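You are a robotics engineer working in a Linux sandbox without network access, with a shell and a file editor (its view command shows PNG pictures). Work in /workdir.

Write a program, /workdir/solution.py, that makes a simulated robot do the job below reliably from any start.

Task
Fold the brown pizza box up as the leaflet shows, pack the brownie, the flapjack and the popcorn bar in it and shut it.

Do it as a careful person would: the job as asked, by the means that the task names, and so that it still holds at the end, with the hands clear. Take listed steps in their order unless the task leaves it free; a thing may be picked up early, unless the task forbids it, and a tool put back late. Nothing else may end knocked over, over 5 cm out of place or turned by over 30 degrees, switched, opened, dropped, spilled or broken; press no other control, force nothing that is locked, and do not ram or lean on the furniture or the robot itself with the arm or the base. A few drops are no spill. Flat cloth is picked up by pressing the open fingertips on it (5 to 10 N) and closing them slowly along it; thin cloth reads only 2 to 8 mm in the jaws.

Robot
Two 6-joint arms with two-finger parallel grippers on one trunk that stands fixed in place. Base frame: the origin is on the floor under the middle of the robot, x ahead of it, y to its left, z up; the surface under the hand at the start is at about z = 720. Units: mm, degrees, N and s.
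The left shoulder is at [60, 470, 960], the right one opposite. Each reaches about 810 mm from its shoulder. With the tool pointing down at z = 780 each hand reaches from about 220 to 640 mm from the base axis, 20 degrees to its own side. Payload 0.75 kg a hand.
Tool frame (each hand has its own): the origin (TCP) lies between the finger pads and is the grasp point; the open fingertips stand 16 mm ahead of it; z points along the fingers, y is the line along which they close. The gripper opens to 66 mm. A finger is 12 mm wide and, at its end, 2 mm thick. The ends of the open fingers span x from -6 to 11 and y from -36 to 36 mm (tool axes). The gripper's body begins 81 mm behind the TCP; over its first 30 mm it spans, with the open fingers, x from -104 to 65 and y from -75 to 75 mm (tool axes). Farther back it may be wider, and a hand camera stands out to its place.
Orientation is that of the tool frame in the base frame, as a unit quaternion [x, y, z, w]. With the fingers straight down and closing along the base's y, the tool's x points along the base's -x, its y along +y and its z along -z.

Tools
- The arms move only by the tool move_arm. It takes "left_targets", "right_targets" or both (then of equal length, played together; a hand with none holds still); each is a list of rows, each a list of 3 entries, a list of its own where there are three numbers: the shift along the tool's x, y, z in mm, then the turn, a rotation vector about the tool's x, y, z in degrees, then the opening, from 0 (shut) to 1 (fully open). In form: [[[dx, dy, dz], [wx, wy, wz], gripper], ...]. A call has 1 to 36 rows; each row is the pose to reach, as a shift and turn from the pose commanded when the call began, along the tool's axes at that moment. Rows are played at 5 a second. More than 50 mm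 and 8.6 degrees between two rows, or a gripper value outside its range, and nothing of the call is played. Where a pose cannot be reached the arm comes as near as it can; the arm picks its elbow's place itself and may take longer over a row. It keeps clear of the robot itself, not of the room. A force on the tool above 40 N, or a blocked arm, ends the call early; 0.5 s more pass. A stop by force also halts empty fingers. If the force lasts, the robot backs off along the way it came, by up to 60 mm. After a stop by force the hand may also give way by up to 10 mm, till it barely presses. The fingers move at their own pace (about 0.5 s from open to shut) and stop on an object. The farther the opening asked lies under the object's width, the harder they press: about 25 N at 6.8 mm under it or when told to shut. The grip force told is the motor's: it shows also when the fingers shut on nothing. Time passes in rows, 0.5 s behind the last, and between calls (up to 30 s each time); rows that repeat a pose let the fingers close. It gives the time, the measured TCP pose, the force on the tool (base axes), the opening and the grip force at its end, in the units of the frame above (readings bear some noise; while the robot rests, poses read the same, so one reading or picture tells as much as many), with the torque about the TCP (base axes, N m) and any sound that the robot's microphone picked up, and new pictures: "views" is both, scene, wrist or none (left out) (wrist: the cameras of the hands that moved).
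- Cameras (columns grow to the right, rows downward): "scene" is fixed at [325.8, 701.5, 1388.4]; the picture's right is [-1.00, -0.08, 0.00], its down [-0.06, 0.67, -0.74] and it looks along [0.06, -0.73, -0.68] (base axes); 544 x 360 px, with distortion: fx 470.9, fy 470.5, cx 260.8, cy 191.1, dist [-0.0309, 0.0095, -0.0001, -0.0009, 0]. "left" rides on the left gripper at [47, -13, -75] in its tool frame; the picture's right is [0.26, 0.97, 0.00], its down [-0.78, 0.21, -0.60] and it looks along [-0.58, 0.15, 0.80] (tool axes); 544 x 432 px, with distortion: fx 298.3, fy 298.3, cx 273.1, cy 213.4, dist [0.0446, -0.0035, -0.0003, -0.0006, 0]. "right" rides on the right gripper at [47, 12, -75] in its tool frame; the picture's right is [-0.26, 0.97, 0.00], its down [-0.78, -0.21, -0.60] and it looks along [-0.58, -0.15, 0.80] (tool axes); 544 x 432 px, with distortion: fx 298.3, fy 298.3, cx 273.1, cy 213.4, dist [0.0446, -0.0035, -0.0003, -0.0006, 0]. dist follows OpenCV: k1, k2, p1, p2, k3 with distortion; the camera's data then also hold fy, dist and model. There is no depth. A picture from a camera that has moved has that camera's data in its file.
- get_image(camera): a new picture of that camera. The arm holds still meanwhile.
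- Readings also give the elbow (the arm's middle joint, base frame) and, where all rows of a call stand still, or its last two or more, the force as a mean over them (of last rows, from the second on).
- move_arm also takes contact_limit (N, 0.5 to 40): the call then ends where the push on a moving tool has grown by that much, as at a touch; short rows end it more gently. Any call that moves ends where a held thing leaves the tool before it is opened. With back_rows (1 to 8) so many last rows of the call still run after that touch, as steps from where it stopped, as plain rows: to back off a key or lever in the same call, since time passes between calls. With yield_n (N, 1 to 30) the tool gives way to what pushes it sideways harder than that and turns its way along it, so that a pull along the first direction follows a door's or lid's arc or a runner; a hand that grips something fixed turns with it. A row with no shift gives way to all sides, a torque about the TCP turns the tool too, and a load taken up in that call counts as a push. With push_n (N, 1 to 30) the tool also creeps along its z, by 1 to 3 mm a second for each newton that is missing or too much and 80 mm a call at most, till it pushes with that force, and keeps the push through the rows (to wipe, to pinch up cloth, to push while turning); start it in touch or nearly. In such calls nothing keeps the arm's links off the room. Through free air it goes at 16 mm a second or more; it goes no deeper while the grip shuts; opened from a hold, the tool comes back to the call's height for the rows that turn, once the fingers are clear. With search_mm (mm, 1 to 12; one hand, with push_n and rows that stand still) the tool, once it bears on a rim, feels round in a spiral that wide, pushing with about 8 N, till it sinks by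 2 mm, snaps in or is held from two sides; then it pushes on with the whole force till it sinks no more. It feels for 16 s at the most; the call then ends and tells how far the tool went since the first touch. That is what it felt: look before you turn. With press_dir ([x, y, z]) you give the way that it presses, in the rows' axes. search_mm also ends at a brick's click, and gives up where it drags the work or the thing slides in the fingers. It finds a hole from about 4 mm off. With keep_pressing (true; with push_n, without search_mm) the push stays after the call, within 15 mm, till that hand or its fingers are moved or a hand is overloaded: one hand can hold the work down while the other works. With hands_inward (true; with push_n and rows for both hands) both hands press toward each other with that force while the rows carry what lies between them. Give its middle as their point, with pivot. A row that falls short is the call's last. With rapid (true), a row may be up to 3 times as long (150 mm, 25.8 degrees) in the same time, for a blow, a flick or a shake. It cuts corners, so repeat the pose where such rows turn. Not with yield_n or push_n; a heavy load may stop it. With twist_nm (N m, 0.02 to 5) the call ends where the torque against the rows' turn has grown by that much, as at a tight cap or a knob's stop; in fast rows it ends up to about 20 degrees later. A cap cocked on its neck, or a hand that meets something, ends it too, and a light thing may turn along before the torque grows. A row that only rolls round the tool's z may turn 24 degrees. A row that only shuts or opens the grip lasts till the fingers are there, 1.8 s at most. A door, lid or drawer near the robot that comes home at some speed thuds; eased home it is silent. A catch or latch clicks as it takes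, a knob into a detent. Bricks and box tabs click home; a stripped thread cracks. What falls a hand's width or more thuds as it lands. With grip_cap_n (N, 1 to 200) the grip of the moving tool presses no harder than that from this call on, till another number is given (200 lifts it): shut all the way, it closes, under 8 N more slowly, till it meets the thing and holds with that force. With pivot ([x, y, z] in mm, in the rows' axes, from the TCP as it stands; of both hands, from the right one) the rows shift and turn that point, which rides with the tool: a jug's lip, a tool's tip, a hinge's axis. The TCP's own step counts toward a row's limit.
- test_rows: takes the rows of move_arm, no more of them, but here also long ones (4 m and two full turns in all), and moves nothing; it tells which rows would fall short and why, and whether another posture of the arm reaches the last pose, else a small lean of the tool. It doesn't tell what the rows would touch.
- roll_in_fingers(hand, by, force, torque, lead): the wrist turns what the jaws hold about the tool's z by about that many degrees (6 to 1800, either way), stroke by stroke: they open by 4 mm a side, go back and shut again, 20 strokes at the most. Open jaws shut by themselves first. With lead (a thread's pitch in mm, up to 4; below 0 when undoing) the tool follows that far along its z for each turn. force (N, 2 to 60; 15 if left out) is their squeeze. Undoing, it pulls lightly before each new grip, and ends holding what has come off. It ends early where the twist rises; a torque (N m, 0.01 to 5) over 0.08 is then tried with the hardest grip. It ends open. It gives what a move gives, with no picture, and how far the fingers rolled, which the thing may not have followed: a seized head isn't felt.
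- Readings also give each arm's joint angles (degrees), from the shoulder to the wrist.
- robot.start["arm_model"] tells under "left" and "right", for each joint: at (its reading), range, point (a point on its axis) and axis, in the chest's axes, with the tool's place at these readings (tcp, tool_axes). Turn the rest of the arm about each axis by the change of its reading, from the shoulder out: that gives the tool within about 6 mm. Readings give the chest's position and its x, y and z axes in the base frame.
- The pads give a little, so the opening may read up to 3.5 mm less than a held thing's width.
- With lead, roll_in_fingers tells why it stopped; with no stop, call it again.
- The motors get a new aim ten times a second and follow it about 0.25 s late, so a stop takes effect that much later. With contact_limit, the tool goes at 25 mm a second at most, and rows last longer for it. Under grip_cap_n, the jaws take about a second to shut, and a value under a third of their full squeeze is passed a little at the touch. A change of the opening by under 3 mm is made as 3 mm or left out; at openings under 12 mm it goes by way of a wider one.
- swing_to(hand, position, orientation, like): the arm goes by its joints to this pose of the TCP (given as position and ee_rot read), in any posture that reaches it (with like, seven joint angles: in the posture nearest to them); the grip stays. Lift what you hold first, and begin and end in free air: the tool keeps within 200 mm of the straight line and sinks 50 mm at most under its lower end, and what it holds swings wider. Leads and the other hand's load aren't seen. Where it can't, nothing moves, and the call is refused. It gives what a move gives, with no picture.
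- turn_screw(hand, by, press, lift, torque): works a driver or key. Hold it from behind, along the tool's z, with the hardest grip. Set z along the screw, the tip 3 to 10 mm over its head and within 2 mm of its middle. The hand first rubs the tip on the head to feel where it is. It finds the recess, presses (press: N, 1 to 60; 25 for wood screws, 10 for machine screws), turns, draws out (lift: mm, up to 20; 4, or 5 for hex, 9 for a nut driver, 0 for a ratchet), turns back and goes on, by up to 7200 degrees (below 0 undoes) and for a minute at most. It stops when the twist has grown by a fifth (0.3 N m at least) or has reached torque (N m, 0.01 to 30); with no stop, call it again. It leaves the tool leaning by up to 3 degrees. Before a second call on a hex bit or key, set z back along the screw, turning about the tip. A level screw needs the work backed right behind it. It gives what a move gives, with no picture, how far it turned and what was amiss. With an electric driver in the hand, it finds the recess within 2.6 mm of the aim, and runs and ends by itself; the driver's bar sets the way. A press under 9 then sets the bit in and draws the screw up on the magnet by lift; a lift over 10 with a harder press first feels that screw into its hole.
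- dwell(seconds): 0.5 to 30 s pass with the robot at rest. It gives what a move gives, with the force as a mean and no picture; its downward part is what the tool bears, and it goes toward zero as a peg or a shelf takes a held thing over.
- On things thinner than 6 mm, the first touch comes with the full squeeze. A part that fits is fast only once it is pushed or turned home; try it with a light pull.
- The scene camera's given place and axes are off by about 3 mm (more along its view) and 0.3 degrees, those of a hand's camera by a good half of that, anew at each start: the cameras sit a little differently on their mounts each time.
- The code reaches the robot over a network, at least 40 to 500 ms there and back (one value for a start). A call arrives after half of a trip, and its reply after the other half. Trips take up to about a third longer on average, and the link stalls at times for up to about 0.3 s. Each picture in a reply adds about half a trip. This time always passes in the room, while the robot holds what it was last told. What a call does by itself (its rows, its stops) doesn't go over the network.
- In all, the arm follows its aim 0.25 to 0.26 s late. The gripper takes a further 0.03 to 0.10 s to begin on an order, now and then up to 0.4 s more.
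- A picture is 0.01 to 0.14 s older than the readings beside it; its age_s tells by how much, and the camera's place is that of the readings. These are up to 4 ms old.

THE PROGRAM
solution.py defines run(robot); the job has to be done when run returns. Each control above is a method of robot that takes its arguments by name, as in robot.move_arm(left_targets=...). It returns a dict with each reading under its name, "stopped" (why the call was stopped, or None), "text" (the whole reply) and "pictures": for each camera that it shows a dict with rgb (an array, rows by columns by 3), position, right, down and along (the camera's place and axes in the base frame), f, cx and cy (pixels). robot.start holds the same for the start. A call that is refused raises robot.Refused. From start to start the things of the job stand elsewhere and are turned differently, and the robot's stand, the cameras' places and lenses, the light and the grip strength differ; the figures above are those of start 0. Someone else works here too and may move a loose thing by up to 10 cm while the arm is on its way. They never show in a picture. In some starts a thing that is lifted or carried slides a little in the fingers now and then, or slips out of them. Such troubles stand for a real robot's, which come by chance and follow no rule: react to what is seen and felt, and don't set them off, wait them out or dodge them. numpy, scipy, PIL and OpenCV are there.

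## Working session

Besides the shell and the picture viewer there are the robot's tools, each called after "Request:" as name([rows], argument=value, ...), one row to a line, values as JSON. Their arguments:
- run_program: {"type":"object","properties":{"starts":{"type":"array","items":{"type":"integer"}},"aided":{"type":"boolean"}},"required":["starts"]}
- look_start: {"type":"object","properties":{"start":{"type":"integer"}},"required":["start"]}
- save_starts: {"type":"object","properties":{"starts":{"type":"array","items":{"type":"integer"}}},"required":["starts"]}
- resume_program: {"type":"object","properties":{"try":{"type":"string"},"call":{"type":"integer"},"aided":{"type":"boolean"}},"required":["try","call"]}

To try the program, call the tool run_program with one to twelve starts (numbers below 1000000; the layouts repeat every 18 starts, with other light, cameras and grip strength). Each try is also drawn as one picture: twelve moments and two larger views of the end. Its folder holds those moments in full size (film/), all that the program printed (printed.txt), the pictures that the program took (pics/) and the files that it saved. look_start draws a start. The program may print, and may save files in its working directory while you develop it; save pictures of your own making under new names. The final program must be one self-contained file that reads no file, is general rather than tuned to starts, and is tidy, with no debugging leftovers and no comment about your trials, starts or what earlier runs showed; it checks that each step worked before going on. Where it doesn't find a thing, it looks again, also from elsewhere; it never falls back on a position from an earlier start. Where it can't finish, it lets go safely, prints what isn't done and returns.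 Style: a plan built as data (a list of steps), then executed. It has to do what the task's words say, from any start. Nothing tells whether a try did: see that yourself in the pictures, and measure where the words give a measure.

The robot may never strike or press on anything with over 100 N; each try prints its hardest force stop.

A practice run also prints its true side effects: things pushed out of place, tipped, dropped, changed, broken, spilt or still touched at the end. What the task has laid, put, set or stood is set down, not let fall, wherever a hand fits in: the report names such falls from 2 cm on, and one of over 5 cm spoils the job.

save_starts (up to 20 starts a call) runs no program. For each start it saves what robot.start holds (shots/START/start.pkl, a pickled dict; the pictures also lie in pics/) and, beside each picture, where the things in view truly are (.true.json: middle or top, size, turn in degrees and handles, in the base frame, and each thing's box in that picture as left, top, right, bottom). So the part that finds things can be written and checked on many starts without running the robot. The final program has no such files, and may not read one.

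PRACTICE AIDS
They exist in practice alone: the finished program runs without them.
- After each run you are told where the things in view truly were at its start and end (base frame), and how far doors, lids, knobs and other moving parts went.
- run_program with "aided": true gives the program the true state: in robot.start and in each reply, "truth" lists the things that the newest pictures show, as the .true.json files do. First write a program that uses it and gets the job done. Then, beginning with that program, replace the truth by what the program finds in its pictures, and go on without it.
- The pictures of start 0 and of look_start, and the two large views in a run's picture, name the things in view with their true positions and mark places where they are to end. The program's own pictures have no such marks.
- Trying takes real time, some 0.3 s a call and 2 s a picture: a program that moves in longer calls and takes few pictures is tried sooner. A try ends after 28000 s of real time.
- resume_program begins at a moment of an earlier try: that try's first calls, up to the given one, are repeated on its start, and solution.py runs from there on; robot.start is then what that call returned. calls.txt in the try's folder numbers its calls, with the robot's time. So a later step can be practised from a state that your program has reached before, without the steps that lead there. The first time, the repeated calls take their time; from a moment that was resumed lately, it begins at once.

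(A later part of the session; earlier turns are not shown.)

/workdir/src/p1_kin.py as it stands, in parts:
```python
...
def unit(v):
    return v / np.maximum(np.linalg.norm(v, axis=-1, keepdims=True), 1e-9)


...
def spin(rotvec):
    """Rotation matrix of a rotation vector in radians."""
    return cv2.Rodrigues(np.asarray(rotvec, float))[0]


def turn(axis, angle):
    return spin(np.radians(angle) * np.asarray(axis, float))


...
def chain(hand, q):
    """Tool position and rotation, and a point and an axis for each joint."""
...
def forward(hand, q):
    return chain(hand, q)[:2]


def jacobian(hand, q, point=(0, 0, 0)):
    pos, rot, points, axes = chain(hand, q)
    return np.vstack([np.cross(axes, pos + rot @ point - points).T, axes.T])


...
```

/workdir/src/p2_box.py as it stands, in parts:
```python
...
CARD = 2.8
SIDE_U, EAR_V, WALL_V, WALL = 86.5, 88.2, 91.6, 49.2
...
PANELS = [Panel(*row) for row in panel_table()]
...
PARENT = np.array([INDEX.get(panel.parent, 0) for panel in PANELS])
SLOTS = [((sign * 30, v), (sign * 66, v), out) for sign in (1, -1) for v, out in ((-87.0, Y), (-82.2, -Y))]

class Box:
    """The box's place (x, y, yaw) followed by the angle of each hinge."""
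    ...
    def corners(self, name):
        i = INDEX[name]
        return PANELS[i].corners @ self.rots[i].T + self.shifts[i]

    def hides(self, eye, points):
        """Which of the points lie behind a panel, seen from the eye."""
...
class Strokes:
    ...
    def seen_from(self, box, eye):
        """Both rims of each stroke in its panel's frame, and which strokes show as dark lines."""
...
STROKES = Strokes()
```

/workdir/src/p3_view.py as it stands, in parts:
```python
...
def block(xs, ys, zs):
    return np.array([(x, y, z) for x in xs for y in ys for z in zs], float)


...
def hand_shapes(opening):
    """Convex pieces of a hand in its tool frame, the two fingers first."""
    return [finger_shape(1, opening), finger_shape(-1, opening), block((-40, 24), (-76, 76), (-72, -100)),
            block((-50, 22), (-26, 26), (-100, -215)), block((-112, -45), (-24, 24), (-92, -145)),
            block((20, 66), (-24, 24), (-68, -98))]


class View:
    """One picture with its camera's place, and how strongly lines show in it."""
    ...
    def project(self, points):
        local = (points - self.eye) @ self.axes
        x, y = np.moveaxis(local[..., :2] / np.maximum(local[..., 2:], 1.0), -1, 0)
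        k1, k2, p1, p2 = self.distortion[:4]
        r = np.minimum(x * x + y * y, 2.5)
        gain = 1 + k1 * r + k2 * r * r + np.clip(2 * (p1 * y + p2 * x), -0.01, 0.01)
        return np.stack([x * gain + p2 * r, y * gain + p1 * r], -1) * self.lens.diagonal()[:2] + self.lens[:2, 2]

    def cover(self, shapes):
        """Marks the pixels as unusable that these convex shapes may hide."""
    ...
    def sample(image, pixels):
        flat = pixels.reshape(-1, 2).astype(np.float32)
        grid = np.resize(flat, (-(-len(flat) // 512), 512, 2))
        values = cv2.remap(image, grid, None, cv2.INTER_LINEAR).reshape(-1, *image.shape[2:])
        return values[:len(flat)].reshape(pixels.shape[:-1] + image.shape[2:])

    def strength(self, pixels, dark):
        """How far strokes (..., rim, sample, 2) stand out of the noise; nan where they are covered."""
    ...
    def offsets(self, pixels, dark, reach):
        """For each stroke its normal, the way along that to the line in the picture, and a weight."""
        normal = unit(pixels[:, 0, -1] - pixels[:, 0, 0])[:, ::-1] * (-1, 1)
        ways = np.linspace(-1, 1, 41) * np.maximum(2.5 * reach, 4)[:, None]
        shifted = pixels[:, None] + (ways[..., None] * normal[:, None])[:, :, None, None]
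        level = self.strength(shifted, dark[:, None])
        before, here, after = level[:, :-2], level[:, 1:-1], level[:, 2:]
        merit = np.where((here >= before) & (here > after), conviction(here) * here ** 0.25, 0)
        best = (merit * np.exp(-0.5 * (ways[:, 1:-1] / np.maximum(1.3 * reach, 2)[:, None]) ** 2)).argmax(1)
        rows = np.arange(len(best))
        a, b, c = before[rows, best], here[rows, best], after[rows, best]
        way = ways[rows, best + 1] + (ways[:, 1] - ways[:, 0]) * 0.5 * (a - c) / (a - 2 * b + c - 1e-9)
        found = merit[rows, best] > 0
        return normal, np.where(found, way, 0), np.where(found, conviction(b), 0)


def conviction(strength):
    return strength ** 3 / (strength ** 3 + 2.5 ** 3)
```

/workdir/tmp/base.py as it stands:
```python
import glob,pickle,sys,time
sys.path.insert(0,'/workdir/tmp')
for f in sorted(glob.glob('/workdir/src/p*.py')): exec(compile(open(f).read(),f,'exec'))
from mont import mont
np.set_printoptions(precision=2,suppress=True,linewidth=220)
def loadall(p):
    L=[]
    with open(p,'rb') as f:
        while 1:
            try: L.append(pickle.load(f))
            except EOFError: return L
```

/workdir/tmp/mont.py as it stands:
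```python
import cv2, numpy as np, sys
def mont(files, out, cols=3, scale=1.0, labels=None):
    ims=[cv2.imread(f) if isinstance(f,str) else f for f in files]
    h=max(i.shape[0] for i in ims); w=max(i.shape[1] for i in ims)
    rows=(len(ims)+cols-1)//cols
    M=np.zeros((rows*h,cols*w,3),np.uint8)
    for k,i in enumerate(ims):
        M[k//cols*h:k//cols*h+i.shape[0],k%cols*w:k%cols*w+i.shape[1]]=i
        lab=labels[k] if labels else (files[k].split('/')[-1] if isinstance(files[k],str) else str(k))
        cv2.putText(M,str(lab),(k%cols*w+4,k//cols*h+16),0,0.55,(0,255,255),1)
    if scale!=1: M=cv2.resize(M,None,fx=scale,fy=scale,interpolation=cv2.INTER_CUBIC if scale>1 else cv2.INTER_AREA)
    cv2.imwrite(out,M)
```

```bash
cd /workdir && cat > src/p4_track.py <<'E'
# ------------------------------------------- tracking the box and the arms

def fingertip_strokes(opening):
    """The outline of both fingertips as the hand's own camera sees it."""
    upper, lower = vec(8.0, opening / 2 + 0.2, 16.9), vec(-1.6, opening / 2 + 0.2, 16.3)
    lines = [(upper, lower - upper)]
    for k in range(3):
        for start, way in ((lower, vec(-0.37, 0.105, -1) * 9), (upper + 2.6 * Y, vec(0.2, 0.44, -1) * 9)):
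            lines.append((start + k * way, way))
    points = np.array([start + np.linspace(0.15, 0.85, 9)[:, None] * way for start, way in lines])
    return np.stack([np.vstack([points, points * (1, -1, 1)])] * 2, 1)


def pixel_rates(view, points, normals):
    """Pixels along each normal for each mm that its point moves."""
    return np.stack([((view.project(points + d) - view.project(points)) * normals).sum(1) for d in np.eye(3)], 1)


def measure_mount(view):
    """The hand camera's place in the tool frame, corrected by where the fingertips show."""
    given, view.axes = view.mount
    points, shift = fingertip_strokes(view.opening[view.name]), np.zeros(3)
    slopes, view.slopes = view.slopes, [slope / 6 for slope in view.slopes]
    for reach in (9, 7, 5, 3, 2, 1.5):
        view.eye = given + shift
        normals, ways, weights = view.offsets(view.project(points), np.zeros(len(points), bool),
                                              np.full(len(points), reach))
        rates, step = -pixel_rates(view, points.mean((1, 2)), normals), np.zeros(3)
        for _ in range(4):
            trust = weights / (1 + ((ways - rates @ step) / (0.5 * reach)) ** 2)
            step = np.linalg.solve((rates.T * trust) @ rates + np.eye(3) / 9, rates.T @ (trust * ways) - shift / 9)
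        shift += step
    view.slopes = slopes
    return given + shift, view.axes


def arm_shapes(hand, q, opening):
    """Convex pieces of a whole arm in the base frame, the two fingers first."""
    pos, rot, points, axes = chain(hand, q)
    shapes = [pos + shape @ rot.T for shape in hand_shapes(opening)]
    for a, b in ((points[1], points[2]), (points[2], points[3])):
        along = unit(b - a)
        frame = np.array([along, axes[1], np.cross(along, axes[1])])
        shapes.append(a + block((-35, np.linalg.norm(b - a) + 20), (-45, 45), (-35, 35)) @ frame)
    return shapes


def reading_error_terms(hand, q):
    """How each joint's true angle differs from its reading: by an offset, and by sag under the arm's weight."""
    pos, rot, points, axes = chain(hand, q)
    weights = ((1.0, (points[1] + points[2]) / 2, 2), (0.9, (points[2] + points[3]) / 2, 3),
               (0.8, pos + rot @ vec(-15, 0, -115), 6))
    load = np.zeros(6)
    for mass, centre, joints in weights:
        load[:joints] -= 0.00981 * mass * np.cross(axes[:joints], centre - points[:joints])[:, 2]
    return np.radians(np.hstack([np.eye(6), np.diag(load)[:, 1:5]]))


class Tracker:
    """Estimates the box's state together with the errors of the arms' and cameras' readings."""
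    BOX = slice(0, Box.SIZE)
    PART = {"left": slice(Box.SIZE, Box.SIZE + 10), "right": slice(Box.SIZE + 10, Box.SIZE + 20),
            "scene": slice(Box.SIZE + 20, Box.SIZE + 26)}
    ARM_DOUBT = [0.8, 0.8, 1.5, 2.5, 2.5, 3.5, 0.1, 0.2, 0.7, 0.7]
    SCENE_DOUBT = [3, 3, 4, 0.3, 0.3, 0.3]
    PLAY = vec(1.0, 1.0, 1.0, 0.3, 0.3, 0.3)

    def __init__(self, mounts):
        self.mounts = mounts
        doubt = np.r_[np.full(Box.SIZE, 0.1), self.ARM_DOUBT, self.ARM_DOUBT, self.SCENE_DOUBT]
        self.state, self.spread = np.zeros(len(doubt)), np.diag(doubt ** 2)
        self.play = {hand: np.zeros(6) for hand in HANDS}
        self.screens = []

    @property
    def box(self):
        return Box(self.state[self.BOX])

    def expect(self, box, doubt):
        """Takes the box to be about in this state; a doubt of zero keeps what is known."""
        self.state[self.BOX] = box.state
        for i in np.flatnonzero(doubt):
            self.spread[i, i] += doubt[i] ** 2

    def true_joints(self, hand, q, state=None):
        return q + reading_error_terms(hand, q) @ (self.state if state is None else state)[self.PART[hand]]

    def aim(self, view, state=None, play=None):
        """Puts the view's camera in its true place; gives a point and its twist per unit of each error."""
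        state = self.state if state is None else state
        per_degree = np.diag([1, 1, 1, *[np.radians(1)] * 3])
        if view.name in HANDS:
            play = self.play[view.name] if play is None else play
            q = self.true_joints(view.name, view.joints[view.name], state)
            pos, rot = forward(view.name, q)
            pos, rot = pos + play[:3], spin(np.radians(play[3:])) @ rot
            view.eye, view.axes = pos + rot @ self.mounts[view.name][0], rot @ self.mounts[view.name][1]
            return pos, np.hstack([jacobian(view.name, q) @ reading_error_terms(view.name, q), per_degree])
        error = state[self.PART["scene"]]
        view.eye, view.axes = view.mount[0] + error[:3], spin(np.radians(error[3:])) @ view.mount[1]
        return view.eye, np.hstack([per_degree, np.zeros((6, 6))])

    def prepare(self, view):
        self.aim(view, play=np.zeros(6))
        shapes = list(self.screens)
        for hand in HANDS:
            pieces = arm_shapes(hand, self.true_joints(hand, view.joints[hand]), view.opening[hand])
            shapes += pieces[:2] if hand == view.name else pieces
        view.cover(shapes)
        return view

    @staticmethod
    def strokes_in(view, box, panels=None):
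        """The strokes that the view shows: their numbers, middles and pixels, and which are dark lines."""
        rims, dark = STROKES.seen_from(box, view.eye)
        chosen = np.arange(len(dark)) if panels is None else np.flatnonzero(panels[STROKES.panel])
        points = STROKES.place(box, rims, chosen)
        pixels, middles = view.project(points), points[:, 0].mean(1)
        shown = view.sample(view.clear, pixels[:, 0, ::4]).all(1) & ((middles - view.eye) @ view.axes[:, 2] > 30)
        shown &= np.linalg.norm(pixels[:, 0, -1] - pixels[:, 0, 0], axis=1) > 2.5
        shown[shown] = ~box.hides(view.eye, middles[shown])
        return chosen[shown], middles[shown], pixels[shown], dark[chosen[shown]]

    @staticmethod
    def box_rates(box, chosen, middles, rates):
        """Pixels that each stroke moves for each unit of the box's state."""
        columns = [rates[:, 0], rates[:, 1], np.cross(middles - box.origin, rates)[:, 2] * np.radians(1)]
        for i, panel in enumerate(PANELS[1:], 1):
            moment = np.cross(middles - box.corners(panel.name)[0], rates) @ box.rots[i] @ panel.axis
            columns.append(moment * np.radians(1) * CARRIES[i, STROKES.panel[chosen]])
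        return np.stack(columns, 1)

    def refine(self, views, rounds=9):
        """Draws the model onto the pictures' lines, searching ever nearer as the doubt shrinks."""
        known = len(self.state)
        prior = np.r_[self.state, np.zeros(6 * len(views))]
        window = np.diag(np.r_[np.zeros(known), np.tile(self.PLAY ** 2, len(views))])
        window[:known, :known] = self.spread
        firmness, state = np.linalg.inv(window), prior.copy()
        for _ in range(rounds):
            box, parts = Box(state[self.BOX]), []
            for k, view in enumerate(views):
                own = np.arange(known + 6 * k, known + 6 * k + 6)
                centre, twists = self.aim(view, state, state[own])
                chosen, middles, pixels, dark = self.strokes_in(view, box)
                if len(chosen) == 0:
                    continue
                rates = pixel_rates(view, middles, stroke_normals(pixels))
                jac = np.zeros((len(chosen), len(state)))
                jac[:, self.BOX] = self.box_rates(box, chosen, middles, rates)
                jac[:, np.r_[self.PART[view.name], own]] = -np.hstack([rates, np.cross(middles - centre, rates)]) @ twists
                noise = np.hypot(0.7, 0.5 * np.linalg.norm(rates, axis=1))
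                reach = np.minimum(np.sqrt(((jac @ window) * jac).sum(1) + noise ** 2), 14)
                parts.append((jac, noise, reach, *view.offsets(pixels, dark, reach)[1:]))
            if not parts:
                return
            jac, noise, reach, ways, weights = map(np.concatenate, zip(*parts))
            step = np.zeros(len(state))
            for narrow in (1.5, 1.0, 0.7, 0.5, 0.4):
                width = np.maximum(narrow * reach, 1.7 * noise)
                trust = 0.4 * weights / noise ** 2 / (1 + ((ways - jac @ step) / width) ** 2) ** 2
                spread = np.linalg.inv(firmness + (jac.T * (trust * 1.7 * noise / width)) @ jac)
                step = spread @ (jac.T @ (trust * 1.7 * noise / width * ways) + firmness @ (prior - state))
            state += step
            window = 0.4 * window + 0.6 * spread
        self.state, self.spread = state[:known], spread[:known, :known]
        for view, play in zip(views, state[known:].reshape(-1, 6)):
            self.play[view.name] = play
            self.aim(view)

    def support(self, views, box, panels=None):
        """The conviction of each of the box's strokes that the views should show."""
        found = [np.zeros(0)]
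        for view in views:
            chosen, _, pixels, dark = self.strokes_in(view, box, panels)
            if len(chosen):
                found.append(view.peaks(pixels, dark))
        return np.concatenate(found)


def blank_candidates(view, count=3):
    """Likely places (x, y, yaw) of the flat blank, from its creases and edges in a plan of the table."""
    scale, half = 2.5, 200
    centre = view.eye + view.axes[:, 2] * (TABLE_Z + CARD - view.eye[2]) / view.axes[2, 2]
    grid = np.dstack([*np.meshgrid(*[np.arange(-half, half) * scale] * 2), np.zeros((2 * half, 2 * half))])
    light = cv2.GaussianBlur(np.log(view.rgb.astype(np.float32).mean(2) + 8), (0, 0), 1.0)
    light[view.clear == 0] = np.nan
    corner = vec(-145, -205)
    patterns = np.zeros((2, 2, 230, 116), np.float32)
    for points, outward, crease in zip(STROKES.points, STROKES.outward, STROKES.crease):
        slit = abs(abs(points[0, 0]) - SIDE_U) < 3
        if abs(outward).max() > 0.99:
            ends = np.round((points[[0, -1], :2] - corner) / scale).astype(int)
            cv2.line(patterns[int(abs(outward[1]) > 0.5), int(crease or slit)], *ends.tolist(), 1)
    found = []
    for yaw in range(0, 180, 3):
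        plan = view.sample(np.pad(light, ((0, 1), (0, 1))), view.project(centre + grid @ turn(Z, yaw).T))
        plan[plan < 1] = np.nan
        scores = [0, 0]
        for axis in (0, 1):
            smooth = cv2.GaussianBlur(plan, (0, 0), sigmaX=(0.8, 2.5)[axis], sigmaY=(2.5, 0.8)[axis])
            slope = np.gradient(smooth, axis=1 - axis)
            lines = (0.5 * np.minimum(abs(slope) / 0.015, 1), np.clip(np.gradient(slope, axis=1 - axis) / 0.01, 0, 1))
            for line, pattern in zip(lines, patterns[axis]):
                line = np.nan_to_num(line - np.nanmean(line)).astype(np.float32)
                pattern = cv2.GaussianBlur(pattern, (0, 0), 1.2) - cv2.GaussianBlur(pattern, (0, 0), 5)
                for flip in (0, 1):
                    scores[flip] += cv2.matchTemplate(np.rot90(line, 2 * flip).copy(), pattern, cv2.TM_CCORR)
        for flip, score in enumerate(scores):
            _, best, _, at = cv2.minMaxLoc(score)
            place = centre + turn(Z, yaw + 180 * flip)[:, :2] @ ((np.array(at) - half + flip) * scale - corner)
            found.append((best, vec(*place[:2], yaw + 180 * flip)))
    picked = []
    for _, place in sorted(found, key=lambda item: -item[0]):
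        if all(np.linalg.norm((place - other) * (1, 1, 3)) > 25 for other in picked):
            picked.append(place)
    return picked[:count]


E
python3 - <<'E'
s=open('/workdir/src/p2_box.py').read()
s=s.replace('''SLOTS = [''','''CARRIES = np.linalg.matrix_power(np.eye(len(PANELS)) + np.eye(len(PANELS))[PARENT].T, 3) > 0
SLOTS = [''')
open('/workdir/src/p2_box.py','w').write(s)
s=open('/workdir/src/p3_view.py').read()
s=s.replace("normal = unit(pixels[:, 0, -1] - pixels[:, 0, 0])[:, ::-1] * (-1, 1)","normal = stroke_normals(pixels)")
s=s.replace('''

def conviction(''','''
    def peaks(self, pixels, dark):
        """From 0 to 1: how surely a line lies right on each stroke."""
        ways = vec(-5, -3.5, 3.5, 5, -1, 0, 1)[:, None] * stroke_normals(pixels)[:, None]
        level = np.nan_to_num(self.strength(pixels[:, None] + ways[:, :, None, None], dark[:, None]))
        return conviction(np.maximum(level[:, 4:].max(1) - 0.5 * level[:, :4].mean(1), 0))


def stroke_normals(pixels):
    return unit(pixels[:, 0, -1] - pixels[:, 0, 0])[:, ::-1] * (-1, 1)


def conviction(''')
s=s.replace("flat = pixels.reshape(-1, 2).astype(np.float32)\n        grid = np.resize(flat, (-(-len(flat) // 512), 512, 2))","flat = pixels.reshape(-1, 2).astype(np.float32)\n        grid = np.resize(flat, (len(flat) // 512 + 1, 512, 2))")
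open('/workdir/src/p3_view.py','w').write(s)
E
cat >> tmp/base.py <<'E'
CEN={'front wall':(0,-116.2),'wall top':(0,-144.2),'right side':(111.1,0),'left side':(-111.1,0),'inner wall':(0,-171.5),'back wall':(0,116.3),'lid':(0,227.4),'':(0,0),'left front ear':(-111,-117.6),'right front ear':(111,-117.6),'left back ear':(-111,115.85),'right back ear':(111,115.85)}
def flat_truth(things):
    T={t['name'][16:]:t for t in things if t['name'].startswith('brown p')}
    a=np.array([complex(*CEN[k]) for k in CEN if k in T]); b=np.array([complex(*T[k]['centre'][:2]) for k in CEN if k in T])
    yaw=np.angle(((b-b.mean())*np.conj(a-a.mean())).sum()); t=b.mean()-a.mean()*np.exp(1j*yaw); return vec(t.real,t.imag,np.degrees(yaw)%360)
def overlay(tr,v,box=None,sc=1):
    im=cv2.resize((255*(v.rgb[...,::-1]/255)**.75).astype('uint8'),None,fx=sc,fy=sc,interpolation=cv2.INTER_CUBIC); ch,m,px,dark=tr.strokes_in(v,box or tr.box)
    if len(ch):
        for p,c in zip(px,v.peaks(px,dark)): cv2.line(im,*(((p[0,[2,-3]]+.5)*sc-.5)*16).astype(int).tolist(),(0,int(255*c),int(255*(1-c))),1,cv2.LINE_AA,4)
    return im
E
cat > tmp/cal.py <<'E'
exec(open('tmp/base.py').read())
import copy
out=[];ims=[]
for st in(0,12,3):
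    L=pickle.load(open(f'runs/003_start{st}/log.pkl','rb')); tru=flat_truth([t for r in L for t in r['truth']])
    tr=Tracker({h:measure_mount(View(h,L[0])) for h in HANDS}); first=True
    for r in L[1:]:
        h=r['cmd'][0]; t0=time.time(); v=tr.prepare(View(h,r))
        if first:
            best=[]
            for c in blank_candidates(v):
                t=copy.deepcopy(tr); t.expect(Box(np.r_[c,np.zeros(14)]),[5,5,2]); t.refine([v]); s=t.support([v],t.box); best.append((s.sum(),t)); print(c,s.sum(),s.mean())
            tr=max(best,key=lambda b:b[0])[1]; first=False; tr.expect(tr.box,[10,10,4])
        tr.refine([v]); s=tr.support([v],tr.box)
        print(st,h[0],len(s),'%.2f'%s.mean(),tr.box.state[:3]-tru,tr.play[h],'%.1fs'%(time.time()-t0)); ims.append(overlay(tr,v))
    for h in HANDS: print(h,tr.state[tr.PART[h]])
    out.append((st,tr,tru))
pickle.dump([(a,b.__dict__,c) for a,b,c in out],open('tmp/cal.pkl','wb'))
mont(ims[::14],'tmp/a.png',3,.9)
E
python3 tmp/cal.py > tmp/o.txt; awk '!/^[0-9]+ [lr] / || NR%3==0' tmp/o.txt | sed 's/  */ /g'
```

```text
[ 375.02 -113.68 195. ] 105.30806043205828 0.9237549160706867
[ 374.37 -111.26 15. ] 74.31193909569069 0.6576277796078822
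[ 375.66 -116.09 285. ] 34.934222279529166 0.35647165591356295
0 r 120 0.89 [ 1.77 -0.18 -0.63] [-0.26 0.21 0.37 0.03 -0.11 0.02] 0.2s
0 r 98 0.81 [ 2.37 0.03 -0.4 ] [-0.15 0.28 0.35 0.12 -0.05 -0.01] 0.2s
0 r 136 0.84 [ 1.57 -0.55 -0.25] [-0.41 0.36 0.05 0.13 0.15 -0. ] 0.2s
0 r 160 0.87 [ 1.32 -0.94 -0.27] [-0.38 0.6 0.24 0.23 0.14 -0.03] 0.2s
0 l 133 0.95 [-1.22 0.95 0.12] [-0. -0.27 0.01 0.11 -0.03 -0.03] 0.2s
0 l 196 0.92 [-1.53 1.63 0.16] [-0.21 -0.04 -0.16 0.1 0.06 -0.15] 0.2s
0 l 162 0.93 [-1.47 1.89 0.13] [ 0.09 0.02 -0.15 0.05 0.01 0.03] 0.2s
0 l 144 0.91 [-1.13 1.81 0.07] [ 0.08 0.12 -0.04 -0.01 -0.07 -0.16] 0.2s
0 l 52 0.91 [-0.92 1.82 0.02] [-0. 0.38 0.47 -0.04 -0.22 -0.04] 0.1s
left [-1.08 0.52 -0.51 3.15 0.71 0.17 0. -0.04 0.01 0.05]
right [ 0.49 0.54 -0.62 -0.98 0.79 2.5 -0.03 0.03 -0.31 0.16]
[370.97 -87.08 198. ] 127.76842538557727 0.8997776435604034
[368.65 -79.94 18. ] 114.85634264651097 0.6175072185296289
[421.73 -65.32 108. ] 47.5218222455388 0.35730693417698345
12 r 62 0.92 [ 5.82 -3.81 -0.65] [-0.08 -0.08 -0.4 0.11 0. -0.03] 0.1s
12 r 70 0.91 [ 6.26 -3.22 -0.61] [-0.27 -0.06 0.05 -0.04 -0.01 0.02] 0.1s
12 r 149 0.95 [ 5.92 -3.7 -0.62] [ 0.24 -0.21 0.02 -0.02 0.07 0.11] 0.2s
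12 r 131 0.89 [ 6.02 -3.72 -0.63] [-0.26 0.35 0.14 0.05 0.02 0.02] 0.2s
12 l 139 0.85 [ 4.98 -2.91 -0.45] [ 0.07 0.01 0.02 -0.03 0.04 -0.01] 0.2s
12 l 190 0.90 [ 4.28 -2.47 -0.35] [ 0.38 -0.07 -0.25 -0.15 0.13 -0.02] 0.2s
12 l 108 0.92 [ 3.97 -2.28 -0.3 ] [-0.22 0.07 0.54 -0.07 -0. -0.05] 0.2s
12 l 96 0.95 [ 3.94 -2.3 -0.3 ] [ 0.15 -0.04 -0.21 0.06 0.05 0. ] 0.3s
12 l 87 0.95 [ 4.06 -2.43 -0.32] [-0.24 0.45 0.27 -0.04 -0.11 0.06] 0.2s
left [ 0.62 0.05 -0.49 -2.44 -0.43 1.73 -0.01 -0. 0.03 0.02]
right [-0.95 -0.48 0.47 1.06 -0.27 -0.41 -0.01 0.01 0.05 0.1 ]
[ 314.47 -101.67 153. ] 112.80625641072871 0.9559852238197348
[ 314.47 -101.67 333. ] 88.35887535172232 0.8578531587545856
[ 288.68 -144.24 240. ] 54.46147993185833 0.324175475784871
3 r 76 0.95 [-8.8 1.15 -4.38] [-1.09 0.65 -0.09 0.42 -0.05 -0.07] 0.1s
3 r 106 0.18 [-8.13 1.64 -3.77] [-0.16 -0.48 -0.74 -0.31 0.1 0.01] 0.2s
3 r 96 0.17 [-7.83 0.94 -3.66] [-0.45 -0.33 -0.37 -0.24 0.17 0.09] 0.2s
3 r 130 0.52 [-6.81 2.31 -3.65] [ 0.53 0.67 0.29 0.29 -0.05 -0.11] 0.2s
3 l 183 0.92 [-7.43 2.54 -3.51] [ 0.05 0.08 0.01 -0.04 0.04 -0.02] 0.2s
3 l 119 0.91 [-8.28 3.33 -3.4 ] [-1.68 -0.79 0.02 -0.01 -0.03 0. ] 0.2s
3 l 118 0.93 [-9.52 3.77 -3.06] [ 0.31 1.1 -0.26 0.14 0.01 -0.04] 0.2s
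3 l 178 0.93 [-8.83 2.78 -3.05] [-1.31 0.96 -0.27 0.53 0.03 -0.22] 0.2s
3 l 121 0.92 [-9.48 2.83 -2.83] [-0.62 2.23 -0.35 0.63 0.47 -0.34] 0.2s
left [-0.04 -0.57 0.89 -0.9 -0.05 2.03 0.01 -0.01 -0.19 -0.4 ]
right [ 1.16 0.78 -0.07 -1.93 -0.17 -0.48 -0.03 -0.09 -0.67 0.11]
```

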